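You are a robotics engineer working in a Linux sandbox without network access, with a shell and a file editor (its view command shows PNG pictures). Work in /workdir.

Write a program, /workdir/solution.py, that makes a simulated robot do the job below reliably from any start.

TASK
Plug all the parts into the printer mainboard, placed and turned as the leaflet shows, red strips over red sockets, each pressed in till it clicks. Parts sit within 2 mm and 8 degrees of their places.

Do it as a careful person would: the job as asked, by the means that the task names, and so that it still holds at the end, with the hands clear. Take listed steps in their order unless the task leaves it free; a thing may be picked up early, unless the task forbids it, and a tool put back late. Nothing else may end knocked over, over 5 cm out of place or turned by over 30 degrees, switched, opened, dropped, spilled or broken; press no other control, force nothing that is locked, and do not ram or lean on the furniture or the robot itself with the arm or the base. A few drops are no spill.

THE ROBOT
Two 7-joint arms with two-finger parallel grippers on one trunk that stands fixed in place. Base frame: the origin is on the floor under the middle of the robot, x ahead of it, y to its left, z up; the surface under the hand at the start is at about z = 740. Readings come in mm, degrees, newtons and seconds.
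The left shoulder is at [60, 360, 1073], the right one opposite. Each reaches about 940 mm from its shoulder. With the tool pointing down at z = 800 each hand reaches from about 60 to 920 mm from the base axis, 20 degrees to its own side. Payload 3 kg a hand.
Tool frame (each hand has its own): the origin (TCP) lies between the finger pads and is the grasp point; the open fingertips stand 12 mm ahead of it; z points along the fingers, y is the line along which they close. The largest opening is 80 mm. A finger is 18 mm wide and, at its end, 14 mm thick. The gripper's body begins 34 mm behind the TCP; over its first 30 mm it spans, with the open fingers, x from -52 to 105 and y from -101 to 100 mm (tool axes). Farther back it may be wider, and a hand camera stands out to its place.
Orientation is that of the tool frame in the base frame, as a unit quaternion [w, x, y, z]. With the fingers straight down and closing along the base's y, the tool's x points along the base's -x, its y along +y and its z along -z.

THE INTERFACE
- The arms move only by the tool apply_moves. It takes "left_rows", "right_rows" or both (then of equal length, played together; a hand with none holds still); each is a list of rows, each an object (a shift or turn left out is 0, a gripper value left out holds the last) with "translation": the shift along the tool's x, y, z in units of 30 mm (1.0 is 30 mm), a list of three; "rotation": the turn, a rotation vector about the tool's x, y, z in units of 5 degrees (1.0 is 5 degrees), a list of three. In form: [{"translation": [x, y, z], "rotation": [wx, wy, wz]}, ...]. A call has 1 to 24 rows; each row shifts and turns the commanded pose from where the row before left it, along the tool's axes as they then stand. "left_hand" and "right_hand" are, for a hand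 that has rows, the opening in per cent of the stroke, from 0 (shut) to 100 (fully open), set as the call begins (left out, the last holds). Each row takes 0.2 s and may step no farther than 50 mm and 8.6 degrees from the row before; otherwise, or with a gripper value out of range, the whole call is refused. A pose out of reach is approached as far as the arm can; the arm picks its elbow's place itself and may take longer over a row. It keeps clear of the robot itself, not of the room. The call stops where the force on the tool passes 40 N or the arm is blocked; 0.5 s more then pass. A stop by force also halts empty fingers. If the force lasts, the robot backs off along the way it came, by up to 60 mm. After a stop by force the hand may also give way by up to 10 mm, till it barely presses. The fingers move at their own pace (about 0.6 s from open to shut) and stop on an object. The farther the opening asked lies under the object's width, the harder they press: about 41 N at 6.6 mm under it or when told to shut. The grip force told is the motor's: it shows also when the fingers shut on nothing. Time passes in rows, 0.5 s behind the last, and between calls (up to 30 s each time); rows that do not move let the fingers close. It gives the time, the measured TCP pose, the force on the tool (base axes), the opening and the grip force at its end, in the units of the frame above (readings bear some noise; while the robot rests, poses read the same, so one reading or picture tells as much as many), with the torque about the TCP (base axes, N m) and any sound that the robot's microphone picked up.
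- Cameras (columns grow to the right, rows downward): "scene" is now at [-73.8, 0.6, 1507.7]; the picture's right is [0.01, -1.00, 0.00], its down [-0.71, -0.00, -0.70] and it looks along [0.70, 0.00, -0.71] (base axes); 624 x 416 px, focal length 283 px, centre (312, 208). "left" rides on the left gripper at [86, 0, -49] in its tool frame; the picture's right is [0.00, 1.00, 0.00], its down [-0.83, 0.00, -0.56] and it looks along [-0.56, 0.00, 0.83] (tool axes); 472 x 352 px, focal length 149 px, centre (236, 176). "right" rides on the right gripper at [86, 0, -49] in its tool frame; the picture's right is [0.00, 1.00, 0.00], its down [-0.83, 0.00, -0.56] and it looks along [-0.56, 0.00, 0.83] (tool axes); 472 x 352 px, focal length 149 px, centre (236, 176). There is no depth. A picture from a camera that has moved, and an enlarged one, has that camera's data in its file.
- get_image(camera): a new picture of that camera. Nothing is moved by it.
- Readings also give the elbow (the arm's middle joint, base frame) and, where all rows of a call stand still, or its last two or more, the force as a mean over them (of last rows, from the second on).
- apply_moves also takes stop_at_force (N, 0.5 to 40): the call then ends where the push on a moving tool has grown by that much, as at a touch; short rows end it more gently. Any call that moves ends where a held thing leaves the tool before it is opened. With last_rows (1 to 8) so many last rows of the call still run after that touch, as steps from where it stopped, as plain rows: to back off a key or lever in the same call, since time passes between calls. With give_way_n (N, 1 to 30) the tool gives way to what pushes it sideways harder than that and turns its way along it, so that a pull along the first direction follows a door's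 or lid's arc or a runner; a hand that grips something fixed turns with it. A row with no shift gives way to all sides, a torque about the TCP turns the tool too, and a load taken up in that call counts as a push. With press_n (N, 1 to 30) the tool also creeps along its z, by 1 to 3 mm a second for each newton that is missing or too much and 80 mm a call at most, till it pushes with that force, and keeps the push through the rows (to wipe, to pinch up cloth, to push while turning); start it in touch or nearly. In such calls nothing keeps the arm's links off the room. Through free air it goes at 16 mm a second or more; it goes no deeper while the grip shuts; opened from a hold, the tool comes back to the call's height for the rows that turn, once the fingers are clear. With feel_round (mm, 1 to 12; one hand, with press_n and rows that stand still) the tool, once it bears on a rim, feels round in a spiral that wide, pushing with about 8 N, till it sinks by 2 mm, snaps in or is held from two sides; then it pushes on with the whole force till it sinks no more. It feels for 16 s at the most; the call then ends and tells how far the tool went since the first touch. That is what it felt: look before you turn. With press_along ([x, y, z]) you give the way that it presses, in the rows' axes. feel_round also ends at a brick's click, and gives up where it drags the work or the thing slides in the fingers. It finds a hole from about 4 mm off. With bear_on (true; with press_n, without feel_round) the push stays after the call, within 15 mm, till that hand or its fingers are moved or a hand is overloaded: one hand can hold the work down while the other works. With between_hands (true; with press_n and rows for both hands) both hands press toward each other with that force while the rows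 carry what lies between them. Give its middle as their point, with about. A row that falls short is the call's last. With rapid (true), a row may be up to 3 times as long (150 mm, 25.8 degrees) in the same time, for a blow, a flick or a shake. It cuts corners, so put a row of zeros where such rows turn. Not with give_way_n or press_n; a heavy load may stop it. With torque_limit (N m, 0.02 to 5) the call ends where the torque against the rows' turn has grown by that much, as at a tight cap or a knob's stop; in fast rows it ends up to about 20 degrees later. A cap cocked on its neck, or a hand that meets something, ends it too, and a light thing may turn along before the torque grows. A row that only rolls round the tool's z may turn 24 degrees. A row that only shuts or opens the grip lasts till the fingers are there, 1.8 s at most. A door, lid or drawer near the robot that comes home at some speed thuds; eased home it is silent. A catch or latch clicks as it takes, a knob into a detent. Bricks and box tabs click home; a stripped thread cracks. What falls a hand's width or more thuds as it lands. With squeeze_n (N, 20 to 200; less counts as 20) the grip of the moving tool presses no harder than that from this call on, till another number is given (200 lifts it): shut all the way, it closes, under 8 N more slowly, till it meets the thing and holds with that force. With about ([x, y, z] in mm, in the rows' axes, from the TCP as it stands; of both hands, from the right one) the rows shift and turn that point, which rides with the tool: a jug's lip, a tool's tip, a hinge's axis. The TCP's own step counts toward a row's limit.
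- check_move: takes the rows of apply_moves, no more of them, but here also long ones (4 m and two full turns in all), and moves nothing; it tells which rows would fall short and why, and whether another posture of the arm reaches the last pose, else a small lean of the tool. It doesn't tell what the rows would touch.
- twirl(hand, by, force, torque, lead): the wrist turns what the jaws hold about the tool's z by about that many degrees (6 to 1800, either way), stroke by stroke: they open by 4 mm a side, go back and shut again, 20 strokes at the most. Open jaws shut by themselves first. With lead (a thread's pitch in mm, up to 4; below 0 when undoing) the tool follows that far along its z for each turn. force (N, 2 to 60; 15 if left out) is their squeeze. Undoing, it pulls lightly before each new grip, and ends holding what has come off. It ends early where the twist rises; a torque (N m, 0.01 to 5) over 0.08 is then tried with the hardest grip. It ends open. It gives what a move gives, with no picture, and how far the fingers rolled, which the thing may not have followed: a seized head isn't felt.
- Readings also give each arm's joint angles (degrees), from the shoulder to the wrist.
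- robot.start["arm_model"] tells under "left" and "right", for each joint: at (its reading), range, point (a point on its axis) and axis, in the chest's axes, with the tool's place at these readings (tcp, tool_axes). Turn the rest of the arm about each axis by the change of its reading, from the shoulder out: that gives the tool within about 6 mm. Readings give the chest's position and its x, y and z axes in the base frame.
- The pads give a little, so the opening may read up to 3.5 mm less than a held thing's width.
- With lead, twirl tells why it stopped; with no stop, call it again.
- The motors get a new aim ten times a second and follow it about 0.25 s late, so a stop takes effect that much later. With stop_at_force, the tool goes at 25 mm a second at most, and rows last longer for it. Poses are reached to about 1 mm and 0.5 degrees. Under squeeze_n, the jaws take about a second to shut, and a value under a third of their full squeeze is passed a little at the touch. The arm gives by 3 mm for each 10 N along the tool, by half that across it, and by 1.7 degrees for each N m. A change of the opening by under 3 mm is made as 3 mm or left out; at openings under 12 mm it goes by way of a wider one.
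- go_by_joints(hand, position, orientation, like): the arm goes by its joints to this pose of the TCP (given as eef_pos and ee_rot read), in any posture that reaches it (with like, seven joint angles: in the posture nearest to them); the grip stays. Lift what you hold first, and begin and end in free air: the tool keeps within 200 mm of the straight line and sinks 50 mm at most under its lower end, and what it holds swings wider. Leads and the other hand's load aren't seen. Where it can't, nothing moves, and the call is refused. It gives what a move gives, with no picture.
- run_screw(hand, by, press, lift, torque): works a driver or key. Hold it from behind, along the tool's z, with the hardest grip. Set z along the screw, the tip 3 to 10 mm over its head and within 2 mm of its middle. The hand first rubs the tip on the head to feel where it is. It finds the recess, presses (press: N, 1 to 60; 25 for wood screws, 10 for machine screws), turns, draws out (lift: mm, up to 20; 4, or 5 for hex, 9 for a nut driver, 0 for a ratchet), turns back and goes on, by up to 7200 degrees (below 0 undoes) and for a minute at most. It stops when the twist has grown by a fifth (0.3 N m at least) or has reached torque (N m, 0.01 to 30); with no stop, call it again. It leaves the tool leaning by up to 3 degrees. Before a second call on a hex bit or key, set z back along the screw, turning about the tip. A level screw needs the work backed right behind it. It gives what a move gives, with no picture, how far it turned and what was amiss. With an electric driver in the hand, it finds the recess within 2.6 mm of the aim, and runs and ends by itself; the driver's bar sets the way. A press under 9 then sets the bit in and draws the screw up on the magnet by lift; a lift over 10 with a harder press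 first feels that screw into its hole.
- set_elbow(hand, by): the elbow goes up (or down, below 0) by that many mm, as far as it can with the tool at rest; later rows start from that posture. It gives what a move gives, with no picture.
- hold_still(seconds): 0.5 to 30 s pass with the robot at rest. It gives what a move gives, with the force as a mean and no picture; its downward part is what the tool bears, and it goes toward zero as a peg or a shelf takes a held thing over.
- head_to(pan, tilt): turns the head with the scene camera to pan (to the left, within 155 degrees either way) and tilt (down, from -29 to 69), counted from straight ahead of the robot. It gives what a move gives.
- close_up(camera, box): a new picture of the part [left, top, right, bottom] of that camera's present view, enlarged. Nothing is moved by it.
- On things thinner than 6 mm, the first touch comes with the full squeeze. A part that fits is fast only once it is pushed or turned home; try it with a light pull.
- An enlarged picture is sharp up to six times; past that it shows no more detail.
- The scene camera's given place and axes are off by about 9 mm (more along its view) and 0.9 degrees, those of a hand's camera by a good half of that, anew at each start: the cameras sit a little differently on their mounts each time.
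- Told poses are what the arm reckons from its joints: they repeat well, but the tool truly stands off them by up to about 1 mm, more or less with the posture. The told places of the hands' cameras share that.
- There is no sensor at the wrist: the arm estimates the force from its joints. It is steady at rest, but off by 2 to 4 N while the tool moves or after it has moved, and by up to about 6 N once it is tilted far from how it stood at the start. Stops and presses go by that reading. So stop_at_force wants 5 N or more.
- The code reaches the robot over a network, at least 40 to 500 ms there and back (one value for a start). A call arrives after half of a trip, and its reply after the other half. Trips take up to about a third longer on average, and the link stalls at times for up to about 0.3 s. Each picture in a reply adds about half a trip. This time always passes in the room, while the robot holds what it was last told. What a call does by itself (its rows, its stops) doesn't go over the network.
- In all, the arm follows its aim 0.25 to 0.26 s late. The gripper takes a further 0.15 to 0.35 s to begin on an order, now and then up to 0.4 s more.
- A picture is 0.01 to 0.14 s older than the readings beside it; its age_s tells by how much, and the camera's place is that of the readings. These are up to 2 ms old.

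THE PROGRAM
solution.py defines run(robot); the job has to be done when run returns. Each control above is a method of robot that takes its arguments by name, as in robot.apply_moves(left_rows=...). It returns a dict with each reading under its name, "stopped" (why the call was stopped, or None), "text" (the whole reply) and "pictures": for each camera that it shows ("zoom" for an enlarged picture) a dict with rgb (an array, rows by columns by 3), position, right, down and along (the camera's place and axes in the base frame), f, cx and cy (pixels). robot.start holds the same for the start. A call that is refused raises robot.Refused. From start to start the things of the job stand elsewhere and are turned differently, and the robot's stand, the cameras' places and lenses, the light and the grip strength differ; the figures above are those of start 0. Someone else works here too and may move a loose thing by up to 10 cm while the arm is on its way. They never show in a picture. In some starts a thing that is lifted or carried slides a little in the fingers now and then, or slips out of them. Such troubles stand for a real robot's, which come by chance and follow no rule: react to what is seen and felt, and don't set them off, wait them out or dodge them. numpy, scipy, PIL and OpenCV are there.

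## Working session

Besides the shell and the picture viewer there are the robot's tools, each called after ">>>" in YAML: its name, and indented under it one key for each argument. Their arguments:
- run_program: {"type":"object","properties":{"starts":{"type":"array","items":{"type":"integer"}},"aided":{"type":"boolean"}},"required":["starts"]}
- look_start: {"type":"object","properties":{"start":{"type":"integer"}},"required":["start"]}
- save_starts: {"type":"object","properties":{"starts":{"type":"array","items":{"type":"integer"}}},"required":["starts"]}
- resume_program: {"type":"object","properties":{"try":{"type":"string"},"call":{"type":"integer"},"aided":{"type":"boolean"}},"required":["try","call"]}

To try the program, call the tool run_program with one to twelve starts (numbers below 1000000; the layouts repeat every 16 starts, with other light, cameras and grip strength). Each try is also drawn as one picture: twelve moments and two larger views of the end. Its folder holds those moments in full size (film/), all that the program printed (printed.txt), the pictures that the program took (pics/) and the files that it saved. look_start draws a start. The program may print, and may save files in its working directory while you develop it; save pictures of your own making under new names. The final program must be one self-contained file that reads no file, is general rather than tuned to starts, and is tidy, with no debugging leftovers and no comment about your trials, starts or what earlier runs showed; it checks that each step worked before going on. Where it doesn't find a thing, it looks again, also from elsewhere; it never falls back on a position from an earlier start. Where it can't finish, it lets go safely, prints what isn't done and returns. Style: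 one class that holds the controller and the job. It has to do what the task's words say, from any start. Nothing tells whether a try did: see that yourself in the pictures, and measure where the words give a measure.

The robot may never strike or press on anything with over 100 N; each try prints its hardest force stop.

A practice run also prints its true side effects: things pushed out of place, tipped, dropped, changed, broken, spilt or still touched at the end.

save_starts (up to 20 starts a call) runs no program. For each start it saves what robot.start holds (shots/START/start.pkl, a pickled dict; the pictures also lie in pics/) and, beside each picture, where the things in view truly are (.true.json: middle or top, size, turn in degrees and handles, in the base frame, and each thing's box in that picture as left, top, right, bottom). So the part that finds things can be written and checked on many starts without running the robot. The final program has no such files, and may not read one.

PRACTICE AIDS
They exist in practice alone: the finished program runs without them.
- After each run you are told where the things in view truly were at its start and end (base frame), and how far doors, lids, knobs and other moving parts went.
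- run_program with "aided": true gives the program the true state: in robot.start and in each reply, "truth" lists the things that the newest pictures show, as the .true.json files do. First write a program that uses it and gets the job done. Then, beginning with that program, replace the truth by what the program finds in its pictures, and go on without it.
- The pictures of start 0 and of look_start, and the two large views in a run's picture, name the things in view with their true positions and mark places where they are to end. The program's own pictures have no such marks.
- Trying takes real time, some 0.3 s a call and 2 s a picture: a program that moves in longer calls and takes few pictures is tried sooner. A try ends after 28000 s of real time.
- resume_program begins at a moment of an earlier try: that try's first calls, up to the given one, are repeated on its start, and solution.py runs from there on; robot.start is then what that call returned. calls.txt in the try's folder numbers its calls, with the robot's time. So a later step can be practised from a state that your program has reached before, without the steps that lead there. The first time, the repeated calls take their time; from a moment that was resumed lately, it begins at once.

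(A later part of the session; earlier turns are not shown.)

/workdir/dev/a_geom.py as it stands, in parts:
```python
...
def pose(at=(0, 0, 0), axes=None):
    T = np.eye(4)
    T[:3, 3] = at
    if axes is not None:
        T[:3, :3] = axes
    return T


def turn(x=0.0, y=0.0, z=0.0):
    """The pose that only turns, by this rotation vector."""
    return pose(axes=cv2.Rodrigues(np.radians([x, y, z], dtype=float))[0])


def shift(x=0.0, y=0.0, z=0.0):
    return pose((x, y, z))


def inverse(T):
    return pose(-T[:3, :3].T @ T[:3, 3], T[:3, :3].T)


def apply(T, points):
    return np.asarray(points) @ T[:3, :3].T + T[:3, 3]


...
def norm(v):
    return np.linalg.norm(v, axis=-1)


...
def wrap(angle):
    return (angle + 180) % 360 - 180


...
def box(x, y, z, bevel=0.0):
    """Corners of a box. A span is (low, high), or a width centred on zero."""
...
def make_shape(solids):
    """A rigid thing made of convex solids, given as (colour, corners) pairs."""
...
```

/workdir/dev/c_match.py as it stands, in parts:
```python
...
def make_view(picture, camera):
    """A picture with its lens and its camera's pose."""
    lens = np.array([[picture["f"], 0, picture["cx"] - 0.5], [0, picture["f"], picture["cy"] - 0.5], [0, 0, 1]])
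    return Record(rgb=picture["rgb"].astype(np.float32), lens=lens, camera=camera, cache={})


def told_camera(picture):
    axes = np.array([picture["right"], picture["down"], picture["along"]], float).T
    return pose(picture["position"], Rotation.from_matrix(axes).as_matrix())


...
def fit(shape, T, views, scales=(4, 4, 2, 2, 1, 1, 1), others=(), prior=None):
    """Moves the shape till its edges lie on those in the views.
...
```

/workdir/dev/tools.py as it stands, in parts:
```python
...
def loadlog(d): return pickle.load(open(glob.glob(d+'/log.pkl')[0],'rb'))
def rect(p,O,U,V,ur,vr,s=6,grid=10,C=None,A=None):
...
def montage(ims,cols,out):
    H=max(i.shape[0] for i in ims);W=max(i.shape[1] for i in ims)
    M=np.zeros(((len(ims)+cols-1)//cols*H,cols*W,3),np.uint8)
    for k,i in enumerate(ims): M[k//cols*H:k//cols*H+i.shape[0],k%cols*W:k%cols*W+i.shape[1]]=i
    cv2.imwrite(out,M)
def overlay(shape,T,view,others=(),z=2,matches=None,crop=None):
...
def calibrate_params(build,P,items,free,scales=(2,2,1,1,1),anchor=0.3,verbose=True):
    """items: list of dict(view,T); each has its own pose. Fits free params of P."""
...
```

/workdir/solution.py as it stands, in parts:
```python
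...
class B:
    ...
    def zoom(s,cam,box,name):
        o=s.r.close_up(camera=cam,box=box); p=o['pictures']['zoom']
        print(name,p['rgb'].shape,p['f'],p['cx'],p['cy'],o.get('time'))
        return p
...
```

```bash
cd /workdir
cat > dev/d_search.py <<'E'
from c_match import *
# ---------------------------------------------------------------- finding shapes by their colours

# Ranges of hue, saturation and value, and how much a match counts.
COLOURS = {
    "red": ((345, 372), (0.55, 2), (0.15, 2), 1.0),
    "orange": ((14, 37), (0.80, 2), (0.25, 2), 1.0),
    "yellow": ((41, 66), (0.70, 2), (0.25, 2), 1.0),
    "gold": ((28, 62), (0.60, 2), (0.15, 2), 0.3),
    "green": ((100, 144), (0.38, 2), (0.15, 2), 1.0),
    "board": ((132, 170), (0.50, 2), (0.10, 2), 1.0),
    "blue": ((192, 245), (0.42, 2), (0.08, 2), 1.0),
    "black": (None, (-1, 0.55), (-1, 0.30), 1.0),
    "grey": (None, (-1, 0.24), (0.25, 2), 0.7),
}
COLOUR_NAMES = list(COLOURS)


def sphere_points(count):
    z = 1 - (2 * np.arange(count) + 1) / count
    angle = np.arange(count) * np.pi * (3 - np.sqrt(5))
    return np.c_[np.sqrt(1 - z ** 2) * np.cos(angle), np.sqrt(1 - z ** 2) * np.sin(angle), z]


DIRECTIONS = sphere_points(200)


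def colour_maps(view):
    """For each colour, how surely each pixel has it."""
    if "colours" not in view.cache:
        smooth = cv2.GaussianBlur(view.rgb, (0, 0), 0.7) / 255
        hue, saturation, value = cv2.split(cv2.cvtColor(np.clip(smooth, 0, 1), cv2.COLOR_RGB2HSV))

        def within(x, span, soft):
            return np.clip(0.5 + np.minimum(x - span[0], span[1] - x) / soft, 0, 1)

        maps = []
        for hues, saturations, values, _ in COLOURS.values():
            sure = within(saturation, saturations, 0.12) * within(value, values, 0.1)
            if hues:
                sure *= within(wrap(hue - np.mean(hues)) + np.mean(hues), hues, 6)
            maps.append(sure)
        view.cache["colours"] = np.array(maps, np.float32)
    return view.cache["colours"]


def colour_map(view, colour):
    return colour_maps(view)[COLOUR_NAMES.index(colour)]


def evidence(view, blur):
    """For each colour, what it says for a pose that a pixel should have it; a common colour says little."""
    key = ("evidence", round(blur, 1))
    if key not in view.cache:
        layers = []
        for sure, (*_, weight) in zip(colour_maps(view), COLOURS.values()):
            layer = weight * (sure * (1 - sure.mean()) - 0.6 * (1 - sure))
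            layers.append(cv2.copyMakeBorder(cv2.GaussianBlur(layer, (0, 0), blur), 1, 1, 1, 1, cv2.BORDER_CONSTANT))
        view.cache[key] = np.array(layers)
    return view.cache[key]


def surface(shape, count=700):
    """Points on the shape's skin with their colours, and the area each shows toward each direction."""
    if not hasattr(shape, "skin"):
        random = np.random.default_rng(0)
        triangles, faces = [], []
        for cloud, own in zip(shape.clouds, shape.ranges):
            hull = ConvexHull(cloud)
            triangles.append(cloud[hull.simplices])
            faces.append(own.start + np.argmax(hull.equations[:, :3] @ shape.planes[own, :3].T, 1))
        triangles, faces = np.vstack(triangles), np.concatenate(faces)
        areas = norm(np.cross(triangles[:, 1] - triangles[:, 0], triangles[:, 2] - triangles[:, 0])) / 2
        chosen = np.searchsorted(np.cumsum(areas), (np.arange(2 * count) + 0.5) / (2 * count) * areas.sum())
        points = np.einsum("nk,nkc->nc", random.dirichlet([1, 1, 1], len(chosen)), triangles[chosen])
        normals = shape.planes[faces[chosen], :3]
        shown = np.maximum(DIRECTIONS @ normals.T, 0) * areas.sum() / len(chosen)
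        for own in shape.ranges:
            height = (points + 0.003 * normals) @ shape.planes[own, :3].T + shape.planes[own, 3]
            rate = (DIRECTIONS @ shape.planes[own, :3].T)[:, None] + 1e-9
            reach = -height / rate
            shown *= np.where(rate < 0, reach, 0).max(2) >= np.where(rate > 0, reach, np.inf).min(2)
        keep = shown.mean(0) > 0.15 * shown.mean()
        colours = np.array([COLOUR_NAMES.index(name.split()[0]) for name in shape.colours[faces[chosen]]])
        shape.skin = Record(points=points[keep].astype(np.float32), colours=colours[keep],
                            shown=shown[:, keep].astype(np.float32), middle=points.mean(0))
    return shape.skin


def shown_areas(skin, poses, view):
    toward = view.camera[:3, 3] - poses[:, :3, :3] @ skin.middle - poses[:, :3, 3]
    return skin.shown[np.argmax(np.einsum("kij,ki->kj", poses[:, :3, :3], toward) @ DIRECTIONS.T, 1)]


def colour_scores(shape, poses, views, blur):
    """For each pose, the area in mm2 that has the expected colours less the area that has not."""
    skin = surface(shape)
    total = np.zeros(len(poses))
    for view in views:
        to_pixels = (view.lens @ (inverse(view.camera) @ poses)[:, :3]).astype(np.float32)
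        distance = norm(apply(poses[0], skin.middle) - view.camera[:3, 3])
        layers = evidence(view, max(0.5 * round(2 * blur * view.lens[0, 0] / distance), 0.5))
        for chunk in np.array_split(np.arange(len(poses)), 1 + len(poses) // 400):
            q = to_pixels[chunk, :, :3] @ skin.points.T + to_pixels[chunk, :, 3:]
            depth = np.maximum(q[:, 2], 1)
            u = np.clip(q[:, 0] / depth + 1.5, 0, layers.shape[2] - 1).astype(int)
            v = np.clip(q[:, 1] / depth + 1.5, 0, layers.shape[1] - 1).astype(int)
            total[chunk] += (layers[skin.colours, v, u] * shown_areas(skin, poses[chunk], view)).sum(1)
    return total / len(views)


def climb(shape, T, views, spread, blur, rounds=8, tries=80):
    """A random search round the pose for the best colour score; spread is in base axes."""
    random = np.random.default_rng(0)
    middle, spread = surface(shape).middle, np.array(spread, float)
    for k in range(rounds):
        steps = random.normal(size=(tries, 6)) * spread * 0.78 ** k
        steps[0] = 0
        poses = np.tile(np.eye(4), (tries, 1, 1))
        poses[:, :3, :3] = Rotation.from_rotvec(steps[:, 3:], degrees=True).as_matrix() @ T[:3, :3]
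        poses[:, :3, 3] = apply(T, middle) + steps[:, :3] - poses[:, :3, :3] @ middle
        step = steps[np.argsort(-colour_scores(shape, poses, views, blur))[:tries // 12]].mean(0)
        axes = turn(*step[3:])[:3, :3] @ T[:3, :3]
        T = pose(apply(T, middle) + step[:3] - axes @ middle, axes)
    return T, colour_scores(shape, T[None], views, blur)[0]


def patches(mask, least):
    """The pixels of each connected patch, the largest first."""
    count, labels, stats, _ = cv2.connectedComponentsWithStats(mask.astype(np.uint8))
    found = []
    for k in np.argsort(-stats[1:, 4]) + 1:
        left, top, width, height, area = stats[k]
        if area >= least:
            found.append(np.argwhere(labels[top:top + height, left:left + width] == k)[:, ::-1] + [left, top])
    return found


def all_turns():
    turns = [Rotation.align_vectors([[0, 0, 1]], [up])[0] for up in sphere_points(130)]
    yaws = Rotation.from_euler("z", np.arange(0, 360, 18)[:, None], degrees=True)
    return np.vstack([(yaws * tilt).as_matrix() for tilt in turns])


TURNS = all_turns()


def search(shape, colour, centre, views, keep=8):
    """The likeliest poses of a shape whose main colour is seen round the centre, the best first."""
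    skin = surface(shape)
    poses = np.tile(np.eye(4), (len(TURNS), 1, 1))
    poses[:, :3, :3], poses[:, :3, 3] = TURNS, centre
    main = skin.colours == COLOUR_NAMES.index(colour)
    areas = sum(shown_areas(skin, poses, view)[:, main] for view in views) + 1e-6
    poses[:, :3, 3] -= np.einsum("kij,kj->ki", TURNS, areas @ skin.points[main] / areas.sum(1, keepdims=True))
    scores = colour_scores(shape, poses, views, 1.0)
    found = []
    for _ in range(2 * keep):
        best = np.argmax(scores)
        scores[np.einsum("kij,ij->k", TURNS, TURNS[best]) > 1 + 2 * np.cos(np.radians(35))] = -np.inf
        found.append(climb(shape, poses[best], views, [1.2] * 3 + [9] * 3, 0.6, rounds=7, tries=60))
    return [T for T, _ in sorted(found, key=lambda entry: -entry[1])[:keep]]
E
cat > dev/fitparts.py <<'E'
import sys,time; sys.path.insert(0,'/workdir/dev')
from tools import *; from d_search import *
def disc(r,x,z,y0,y1): 
    a=np.radians(np.arange(0,360,45)+22.5); return np.array([[x+r*np.cos(t),y,z+r*np.sin(t)] for t in a for y in(y0,y1)])
def headers(p,S):
    for c,s in(('red',-1),('black',1)):
        x=s*p.row/2
        S.append((c,box(p.hw,p.hl,(0,p.hh))+[x,0,0])); S.append((c,box(p.sw,p.sl,(p.pt,p.st))+[x,0,0]))
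        for k in range(8): S.append(('gold',box(p.pw,p.pw,(-p.pl,0))+[x,(k-3.5)*2.54,0]))
def driver(P):
    p=Record(**P);S=[]; headers(p,S)
    S.append(('grey',box(p.bw,p.bl,(p.hh,p.pt))))
    S.append(('blue',box(p.kw,p.kl,(p.pt,p.kb))))
    for k in range(5): S.append(('blue',box(p.ft,p.kl,(p.kb,p.kt))+[(k-2)*(p.kw-p.ft)/4,0,0]))
    return S
def wireless(P):
    p=Record(**P);S=[]; headers(p,S)
    S.append(('blue',box(p.bw,p.bl,(p.hh,p.pt))+[0,p.by,0]))
    S.append(('grey',box(p.kw,p.kl,(p.pt,p.kt),p.bev)+[0,p.ky,0]))
    return S
def relay(P):
    p=Record(**P);S=[('orange',box(p.w,p.l,(0,p.h),p.bev))]
    for a in(-1,1):
        for b in(-1,1): S.append(('grey',box(p.pt,p.pw,(-p.pl,0))+[a*p.px,b*p.py,0]))
    return S
def terminal(P):
    p=Record(**P);S=[('green',box(p.w,p.l,(0,p.h),p.bev)),('green',box(p.pw,p.pt,(-p.pl,0),p.bev2)+[0,p.py,0])]
    for k in range(4):
        x=(k-1.5)*p.pitch
        S.append(('grey',disc(p.r,x,p.sz,-p.l/2-p.sh,-p.l/2))); S.append(('black',box(p.ow,p.ol,(p.h,p.h+.1))+[x,p.oy,0]))
    return S
def fuse(P,c='red'):
    p=Record(**P);S=[(c,box(p.w,p.t,(0,p.h),p.bev)),(c,box(p.cw,p.ct,(p.h,p.H),p.bev2))]
    for a in(-1,1): S.append(('grey',box(p.pw,p.pt,(-p.pl,0))+[a*p.px,0,0]))
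    return S
def card(P):
    p=Record(**P); return [('black',box(p.w,p.t,(-10,p.h))),('yellow',box(p.lw,(-p.t/2-.05,-p.t/2),(p.l0,p.l1)))]
H=dict(hw=2.5,hl=20.3,hh=2.5,sw=2.5,sl=20.3,pt=4.1,st=4.4,pw=.64,pl=6)
PP=dict(driver=dict(H,row=12.7,bw=15.3,bl=20.3,kw=9,kl=14,kb=6.5,kt=16,ft=1),
 wireless=dict(H,row=22.86,bw=26,bl=34,by=0,kw=16,kl=18,kt=7,ky=-4,bev=.4),
 relay=dict(w=15.5,l=19.5,h=15.5,bev=.6,pt=.6,pw=2.5,pl=6,px=5,py=5.6),
 terminal=dict(w=20.3,l=12.5,h=15.5,bev=.6,pw=18,pt=7,pl=8.3,bev2=.4,py=0,pitch=5.08,r=1.7,sz=9,sh=.4,ow=3.2,ol=4,oy=0),
 fuse=dict(w=19,t=5,h=10.5,bev=.5,cw=19.2,ct=6,H=12.3,bev2=.4,pw=5.2,pt=.65,pl=6.5,px=4.6),
 card=dict(w=24,t=2.1,h=22,lw=20,l0=2,l1=20))
X=dict(right=shift(4.13,-6.34,7.54)@turn(-.14,-.3,.28),left=shift(-8.56,-3.53,-11.17)@turn(.12,.7,-.76))
if __name__=='__main__':
    F=sorted(glob.glob('/workdir/runs/005_start1/pics/*zoom.png'))
    sets=dict(driver=[('right',0,6,[486,-58,747]),('right',6,10,[587,-190,760])],wireless=[('right',10,14,[652,-365,750])],relay=[('left',14,19,[759,357,748])],
      terminal=[('left',19,24,[721,439,746])],fuse=[('left',24,27,[465,477,743])])
    col=dict(driver='blue',wireless='blue',relay='orange',terminal='green',fuse='red')
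    out={};ims=[]
    for name,ss in sets.items():
        build=globals()[name]; P=PP[name]; S=make_shape(build(P)); items=[]
        for h,a,b,c in ss:
            V=[make_view(p,told_camera(p)@X[h]) for p in map(loadpic,F[a:b])]
            t=time.time(); C=search(S,col[name],np.array(c)+[-1,.6,0],V[:3]); t1=time.time()-t
            R=[fit(S,T,V,(4,3,2,2)) for T in C[:4]]
            print(name,round(t1,1),[(round(s,2),round(colour_scores(S,T[None],V,.3)[0])) for T,s in R])
            T=max(R,key=lambda r:r[1])[0]
            for v in V: items.append(dict(views=[v],T=fit(S,T,[v],(3,2,2),prior=(T,[.7]*3+[.5]*3))[0],T0=T))
        fix=dict(driver=('row',),wireless=('row',),relay=('px',),terminal=('pitch',),fuse=('px',))[name]
        P=calibrate_params(build,P,items,[k for k in P if k not in fix],(2,2,2,1,1,1,1,1),verbose=False)
        out[name]=P,items; S=make_shape(build(P))
        ims+=[overlay(S,items[i]['T'],items[i]['views'][0],crop=240) for i in (0,2,-1)]
    montage(ims,4,'/tmp/a.png'); pickle.dump(out,open('/tmp/parts.pkl','wb'))
E
cd dev; time python3 fitparts.py
```

```text
driver 1.1 [(np.float64(0.6), 209), (np.float64(0.25), 124), (np.float64(0.2), 79), (np.float64(0.19), 82)]
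driver 0.4 [(np.float64(0.62), 180), (np.float64(0.62), 180), (np.float64(0.62), 180), (np.float64(0.62), 180)]
{'hw': 2.13, 'hl': 20.29, 'hh': 2.5, 'sw': 2.73, 'sl': 20.36, 'pt': 4.13, 'st': 4.41, 'pw': 0.66, 'pl': 5.99, 'bw': 15.23, 'bl': 20.41, 'kw': 8.89, 'kl': 13.93, 'kb': 6.6, 'kt': 16.46, 'ft': 0.99}
wireless 1.2 [(np.float64(0.74), 435), (np.float64(0.74), 435), (np.float64(0.74), 435), (np.float64(0.74), 435)]
{'hw': 2.34, 'hl': 20.17, 'hh': 2.6, 'sw': 2.73, 'sl': 20.4, 'pt': 3.96, 'st': 4.44, 'pw': 0.73, 'pl': 5.91, 'bw': 25.85, 'bl': 33.89, 'by': -0.01, 'kw': 15.21, 'kl': 18.21, 'kt': 7.13, 'ky': -4.1, 'bev': 0.31}
relay 0.8 [(np.float64(0.63), 225), (np.float64(0.62), 219), (np.float64(0.42), 203), (np.float64(0.68), 239)]
{'w': 15.45, 'l': 20.01, 'h': 15.84, 'bev': 0.68, 'pt': 0.67, 'pw': 2.62, 'pl': 5.79, 'py': 5.61}
terminal 0.9 [(np.float64(0.72), 337), (np.float64(0.37), 295), (np.float64(0.52), 333), (np.float64(0.2), 300)]
{'w': 20.47, 'l': 13.15, 'h': 16.06, 'bev': 0.81, 'pw': 18.03, 'pt': 7.04, 'pl': 8.01, 'bev2': 0.57, 'py': 0.01, 'r': 1.7, 'sz': 9.0, 'sh': 0.4, 'ow': 3.2, 'ol': 4.82, 'oy': -0.13}
fuse 0.8 [(np.float64(0.73), 218), (np.float64(0.73), 205), (np.float64(0.73), 205), (np.float64(0.73), 205)]
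{'w': 18.35, 't': 4.46, 'h': 10.31, 'bev': 0.57, 'cw': 18.93, 'ct': 5.4, 'H': 12.23, 'bev2': 0.45, 'pw': 5.11, 'pt': 0.48, 'pl': 6.28}
real	0m12.085s
user	0m11.606s
sys	0m1.877s
```

View /tmp/a.png

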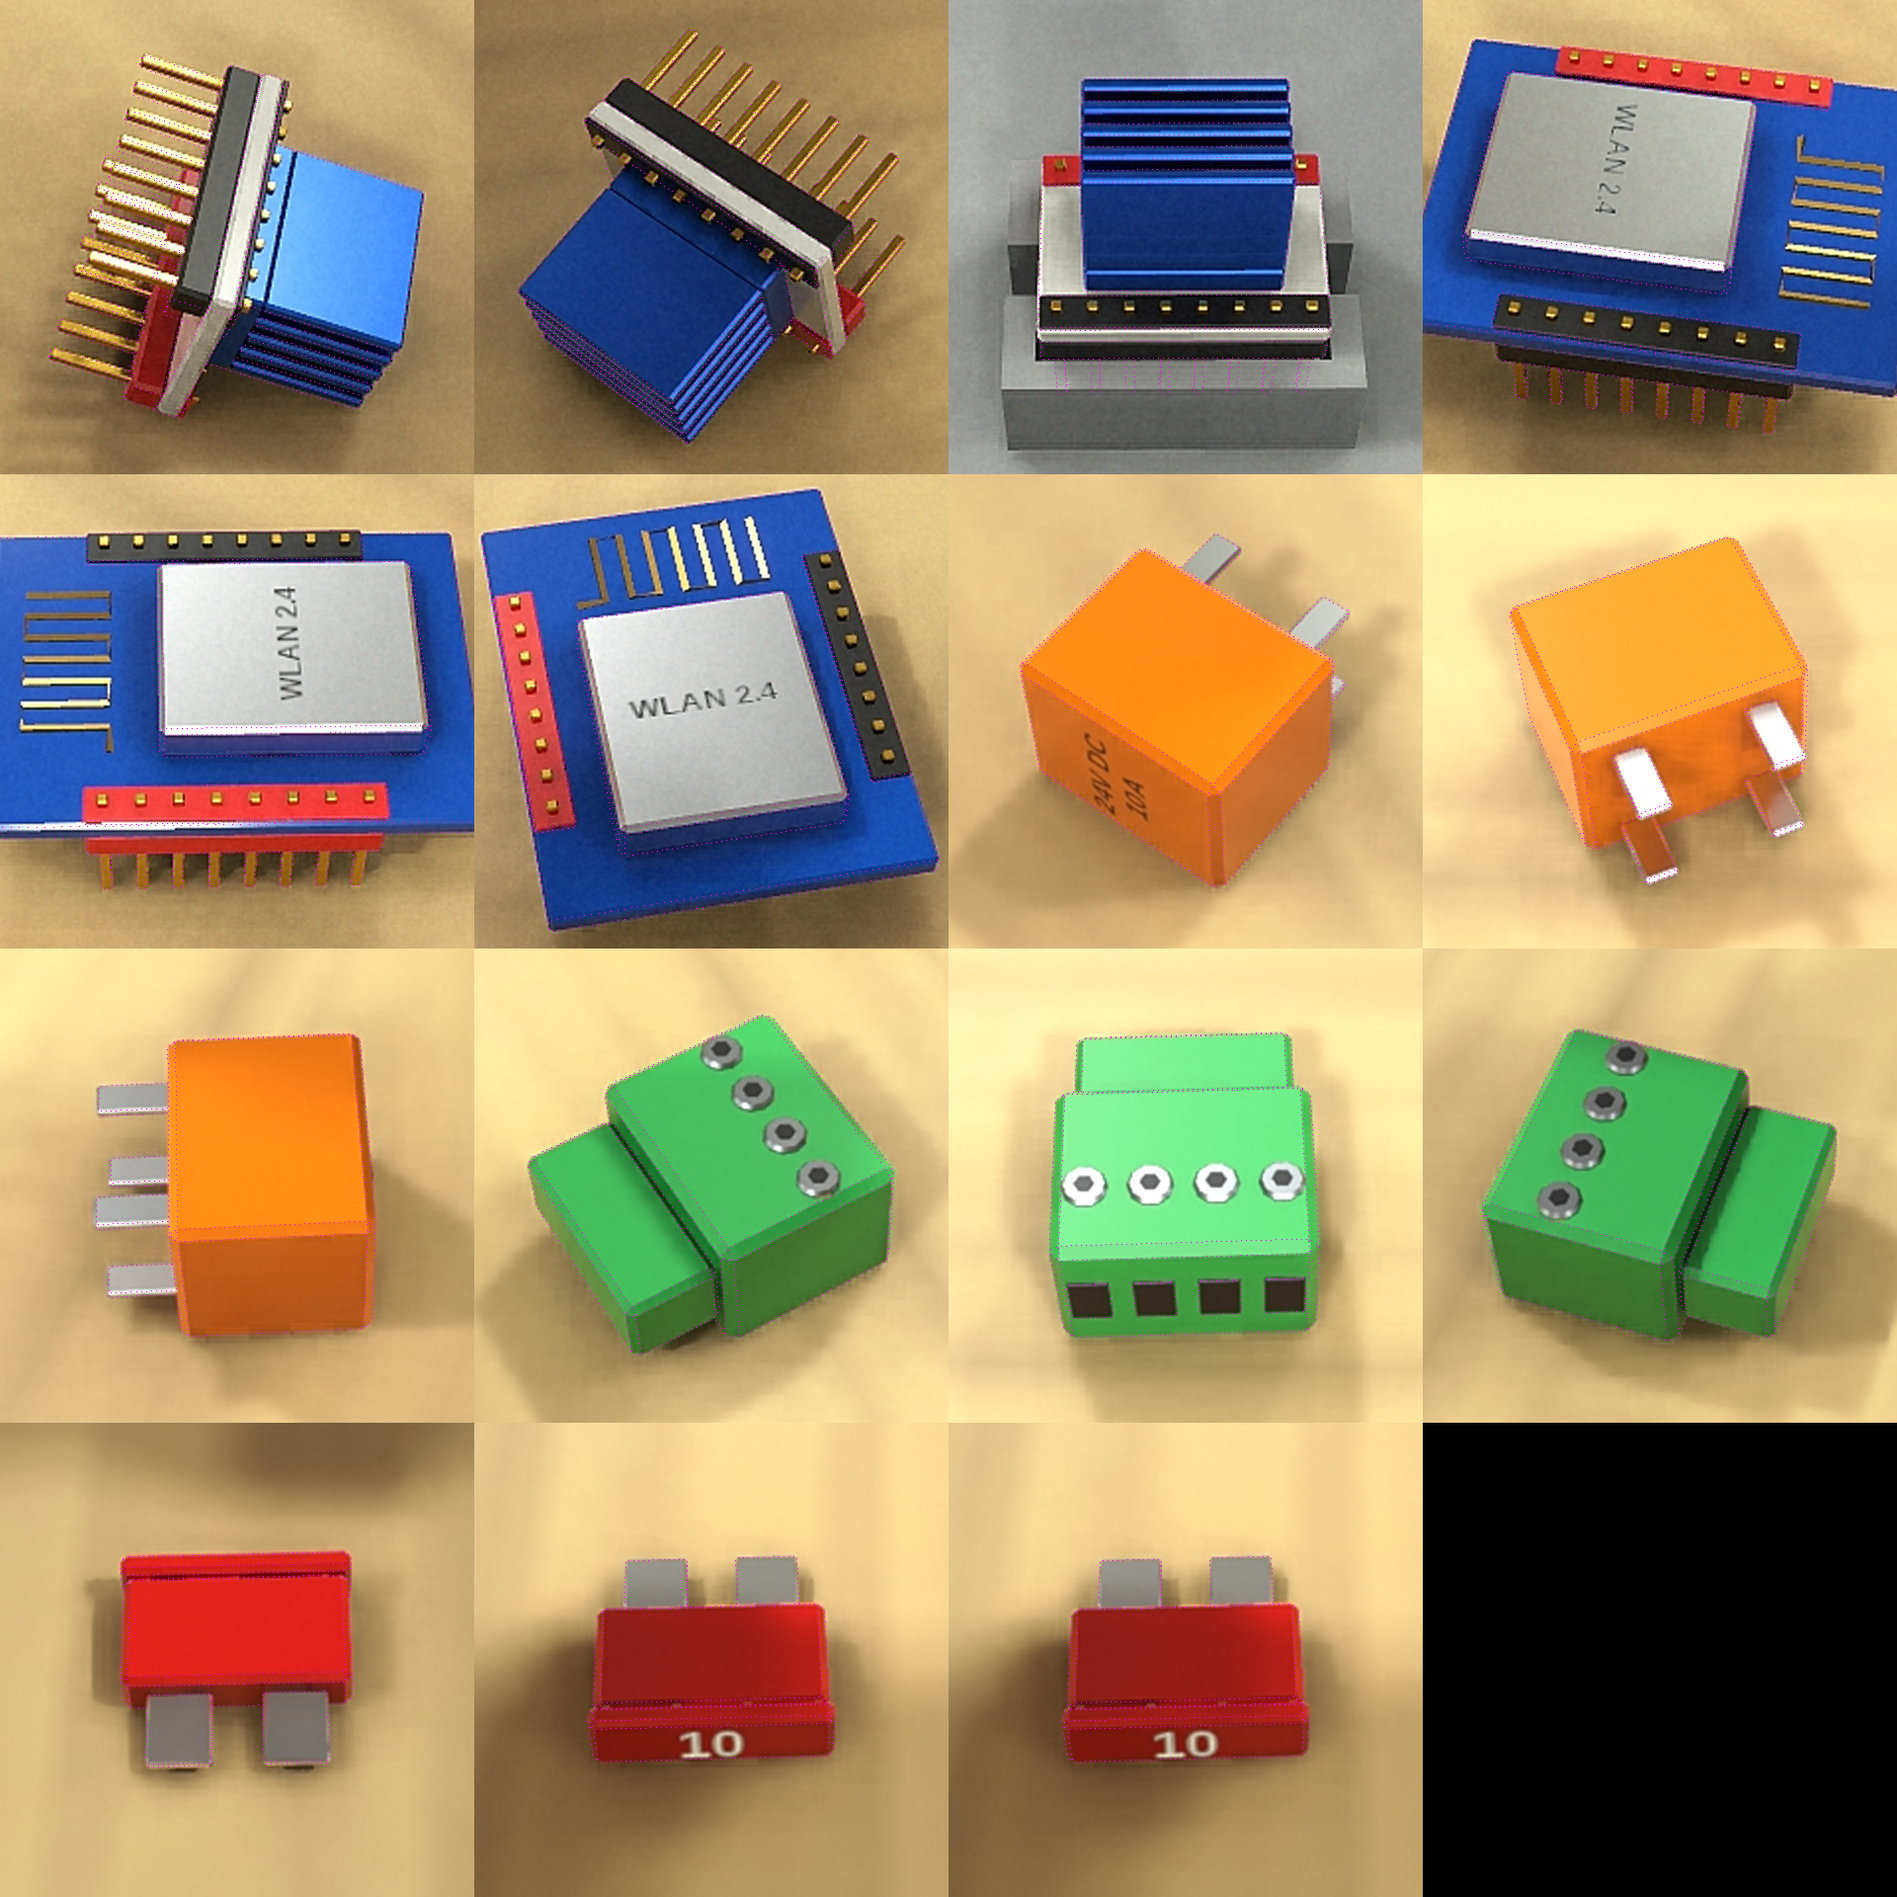

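```bash
cd /workdir && ls -la . dev && cat dev/a_geom.py
```

```text
.:
total 44
drwxr-xr-x  7 agent agent 4096 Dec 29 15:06 .
drwxr-xr-x 22 root  root  4096 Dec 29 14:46 ..
drwxr-xr-x  2 agent agent 4096 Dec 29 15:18 dev
-rw-r--r--  1 agent agent  762 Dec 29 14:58 lst.py
drwxr-xr-x  2 agent agent 4096 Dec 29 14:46 pics
drwxr-xr-x 20 agent agent 4096 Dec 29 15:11 runs
drwxr-xr-x 18 agent agent 4096 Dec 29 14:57 shots
-rw-r--r--  1 agent agent 4514 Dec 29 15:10 solution.py
drwxr-xr-x  3 agent agent 4096 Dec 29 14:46 start0

dev:
total 60
drwxr-xr-x 2 agent agent  4096 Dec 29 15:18 .
drwxr-xr-x 7 agent agent  4096 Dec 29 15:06 ..
-rw-r--r-- 1 agent agent  3474 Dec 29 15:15 a_geom.py
-rw-r--r-- 1 agent agent  2873 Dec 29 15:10 base.py
-rw-r--r-- 1 agent agent 10033 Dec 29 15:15 c_match.py
-rw-r--r-- 1 agent agent  7900 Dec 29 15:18 d_search.py
-rw-r--r-- 1 agent agent  2590 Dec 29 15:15 fitboard.py
-rw-r--r-- 1 agent agent  1934 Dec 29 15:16 fitboard2.py
-rw-r--r-- 1 agent agent  3946 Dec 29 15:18 fitparts.py
-rw-r--r-- 1 agent agent   606 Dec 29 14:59 mont.py
-rw-r--r-- 1 agent agent  4252 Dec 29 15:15 tools.py
"""Plugs the loose parts into the printer mainboard in the leaflet's order.

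Lengths are in mm and angles in degrees; a pose is a 4x4 matrix.
"""
import itertools
from types import SimpleNamespace as Record

import cv2
import numpy as np
from scipy.ndimage import gaussian_filter1d
from scipy.spatial import ConvexHull
from scipy.spatial.transform import Rotation

# ---------------------------------------------------------------- poses


def pose(at=(0, 0, 0), axes=None):
    T = np.eye(4)
    T[:3, 3] = at
    if axes is not None:
        T[:3, :3] = axes
    return T


def turn(x=0.0, y=0.0, z=0.0):
    """The pose that only turns, by this rotation vector."""
    return pose(axes=cv2.Rodrigues(np.radians([x, y, z], dtype=float))[0])


def shift(x=0.0, y=0.0, z=0.0):
    return pose((x, y, z))


def inverse(T):
    return pose(-T[:3, :3].T @ T[:3, 3], T[:3, :3].T)


def apply(T, points):
    return np.asarray(points) @ T[:3, :3].T + T[:3, 3]


def rotvec(T):
    return Rotation.from_matrix(T[:3, :3]).as_rotvec(degrees=True)


def norm(v):
    return np.linalg.norm(v, axis=-1)


def unit(v):
    return np.asarray(v) / norm(v)[..., None]


def apart(A, B):
    """Distance and angle between two poses."""
    return norm(A[:3, 3] - B[:3, 3]), norm(rotvec(inverse(A) @ B))


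def between(A, B, share):
    """The pose that lies this share of the straight way from A to B."""
    axes = A[:3, :3] @ turn(*share * rotvec(inverse(A) @ B))[:3, :3]
    return pose(A[:3, 3] + share * (B[:3, 3] - A[:3, 3]), axes)


def heading(v):
    return np.degrees(np.arctan2(v[1], v[0]))


def wrap(angle):
    return (angle + 180) % 360 - 180


# ---------------------------------------------------------------- shapes


def box(x, y, z, bevel=0.0):
    """Corners of a box. A span is (low, high), or a width centred on zero."""
    spans = np.array([(-s / 2, s / 2) if np.isscalar(s) else s for s in (x, y, z)], float)
    corners = np.array(list(itertools.product(*spans)))
    if not bevel:
        return corners
    inward = bevel * np.sign(spans.mean(1) - corners)
    return np.vstack([corners + inward * (1 - np.eye(3)[k]) for k in range(3)])


def make_shape(solids):
    """A rigid thing made of convex solids, given as (colour, corners) pairs."""
    planes, colours, edges, ranges, clouds = [], [], [], [], []
    corner_count = 0
    for colour, corners in solids:
        hull = ConvexHull(corners)
        _, first, face = np.unique(hull.equations.round(4) + 0.0, axis=0, return_index=True, return_inverse=True)
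        face = face.ravel() + len(planes)
        for k, (triangle, neighbours) in enumerate(zip(hull.simplices + corner_count, hull.neighbors)):
            edges += [(triangle[i - 1], triangle[i - 2], face[k], face[n])
                      for i, n in enumerate(neighbours) if face[k] < face[n]]
        ranges.append(slice(len(planes), len(planes) + len(first)))
        planes += list(hull.equations[first])
        colours += [colour] * len(first)
        clouds.append(np.asarray(corners, float))
        corner_count += len(corners)
    planes = np.array(planes)
    keys = [f"{colour} {normal.round(1) + 0.0}" for colour, normal in zip(colours, planes[:, :3])]
    return Record(planes=planes, colours=np.array(colours), edges=np.array(edges), ranges=ranges, clouds=clouds,
                  corners=np.vstack(clouds), starts=np.cumsum([0] + [len(c) for c in clouds[:-1]]),
                  shades=np.unique(keys, return_inverse=True)[1])
```

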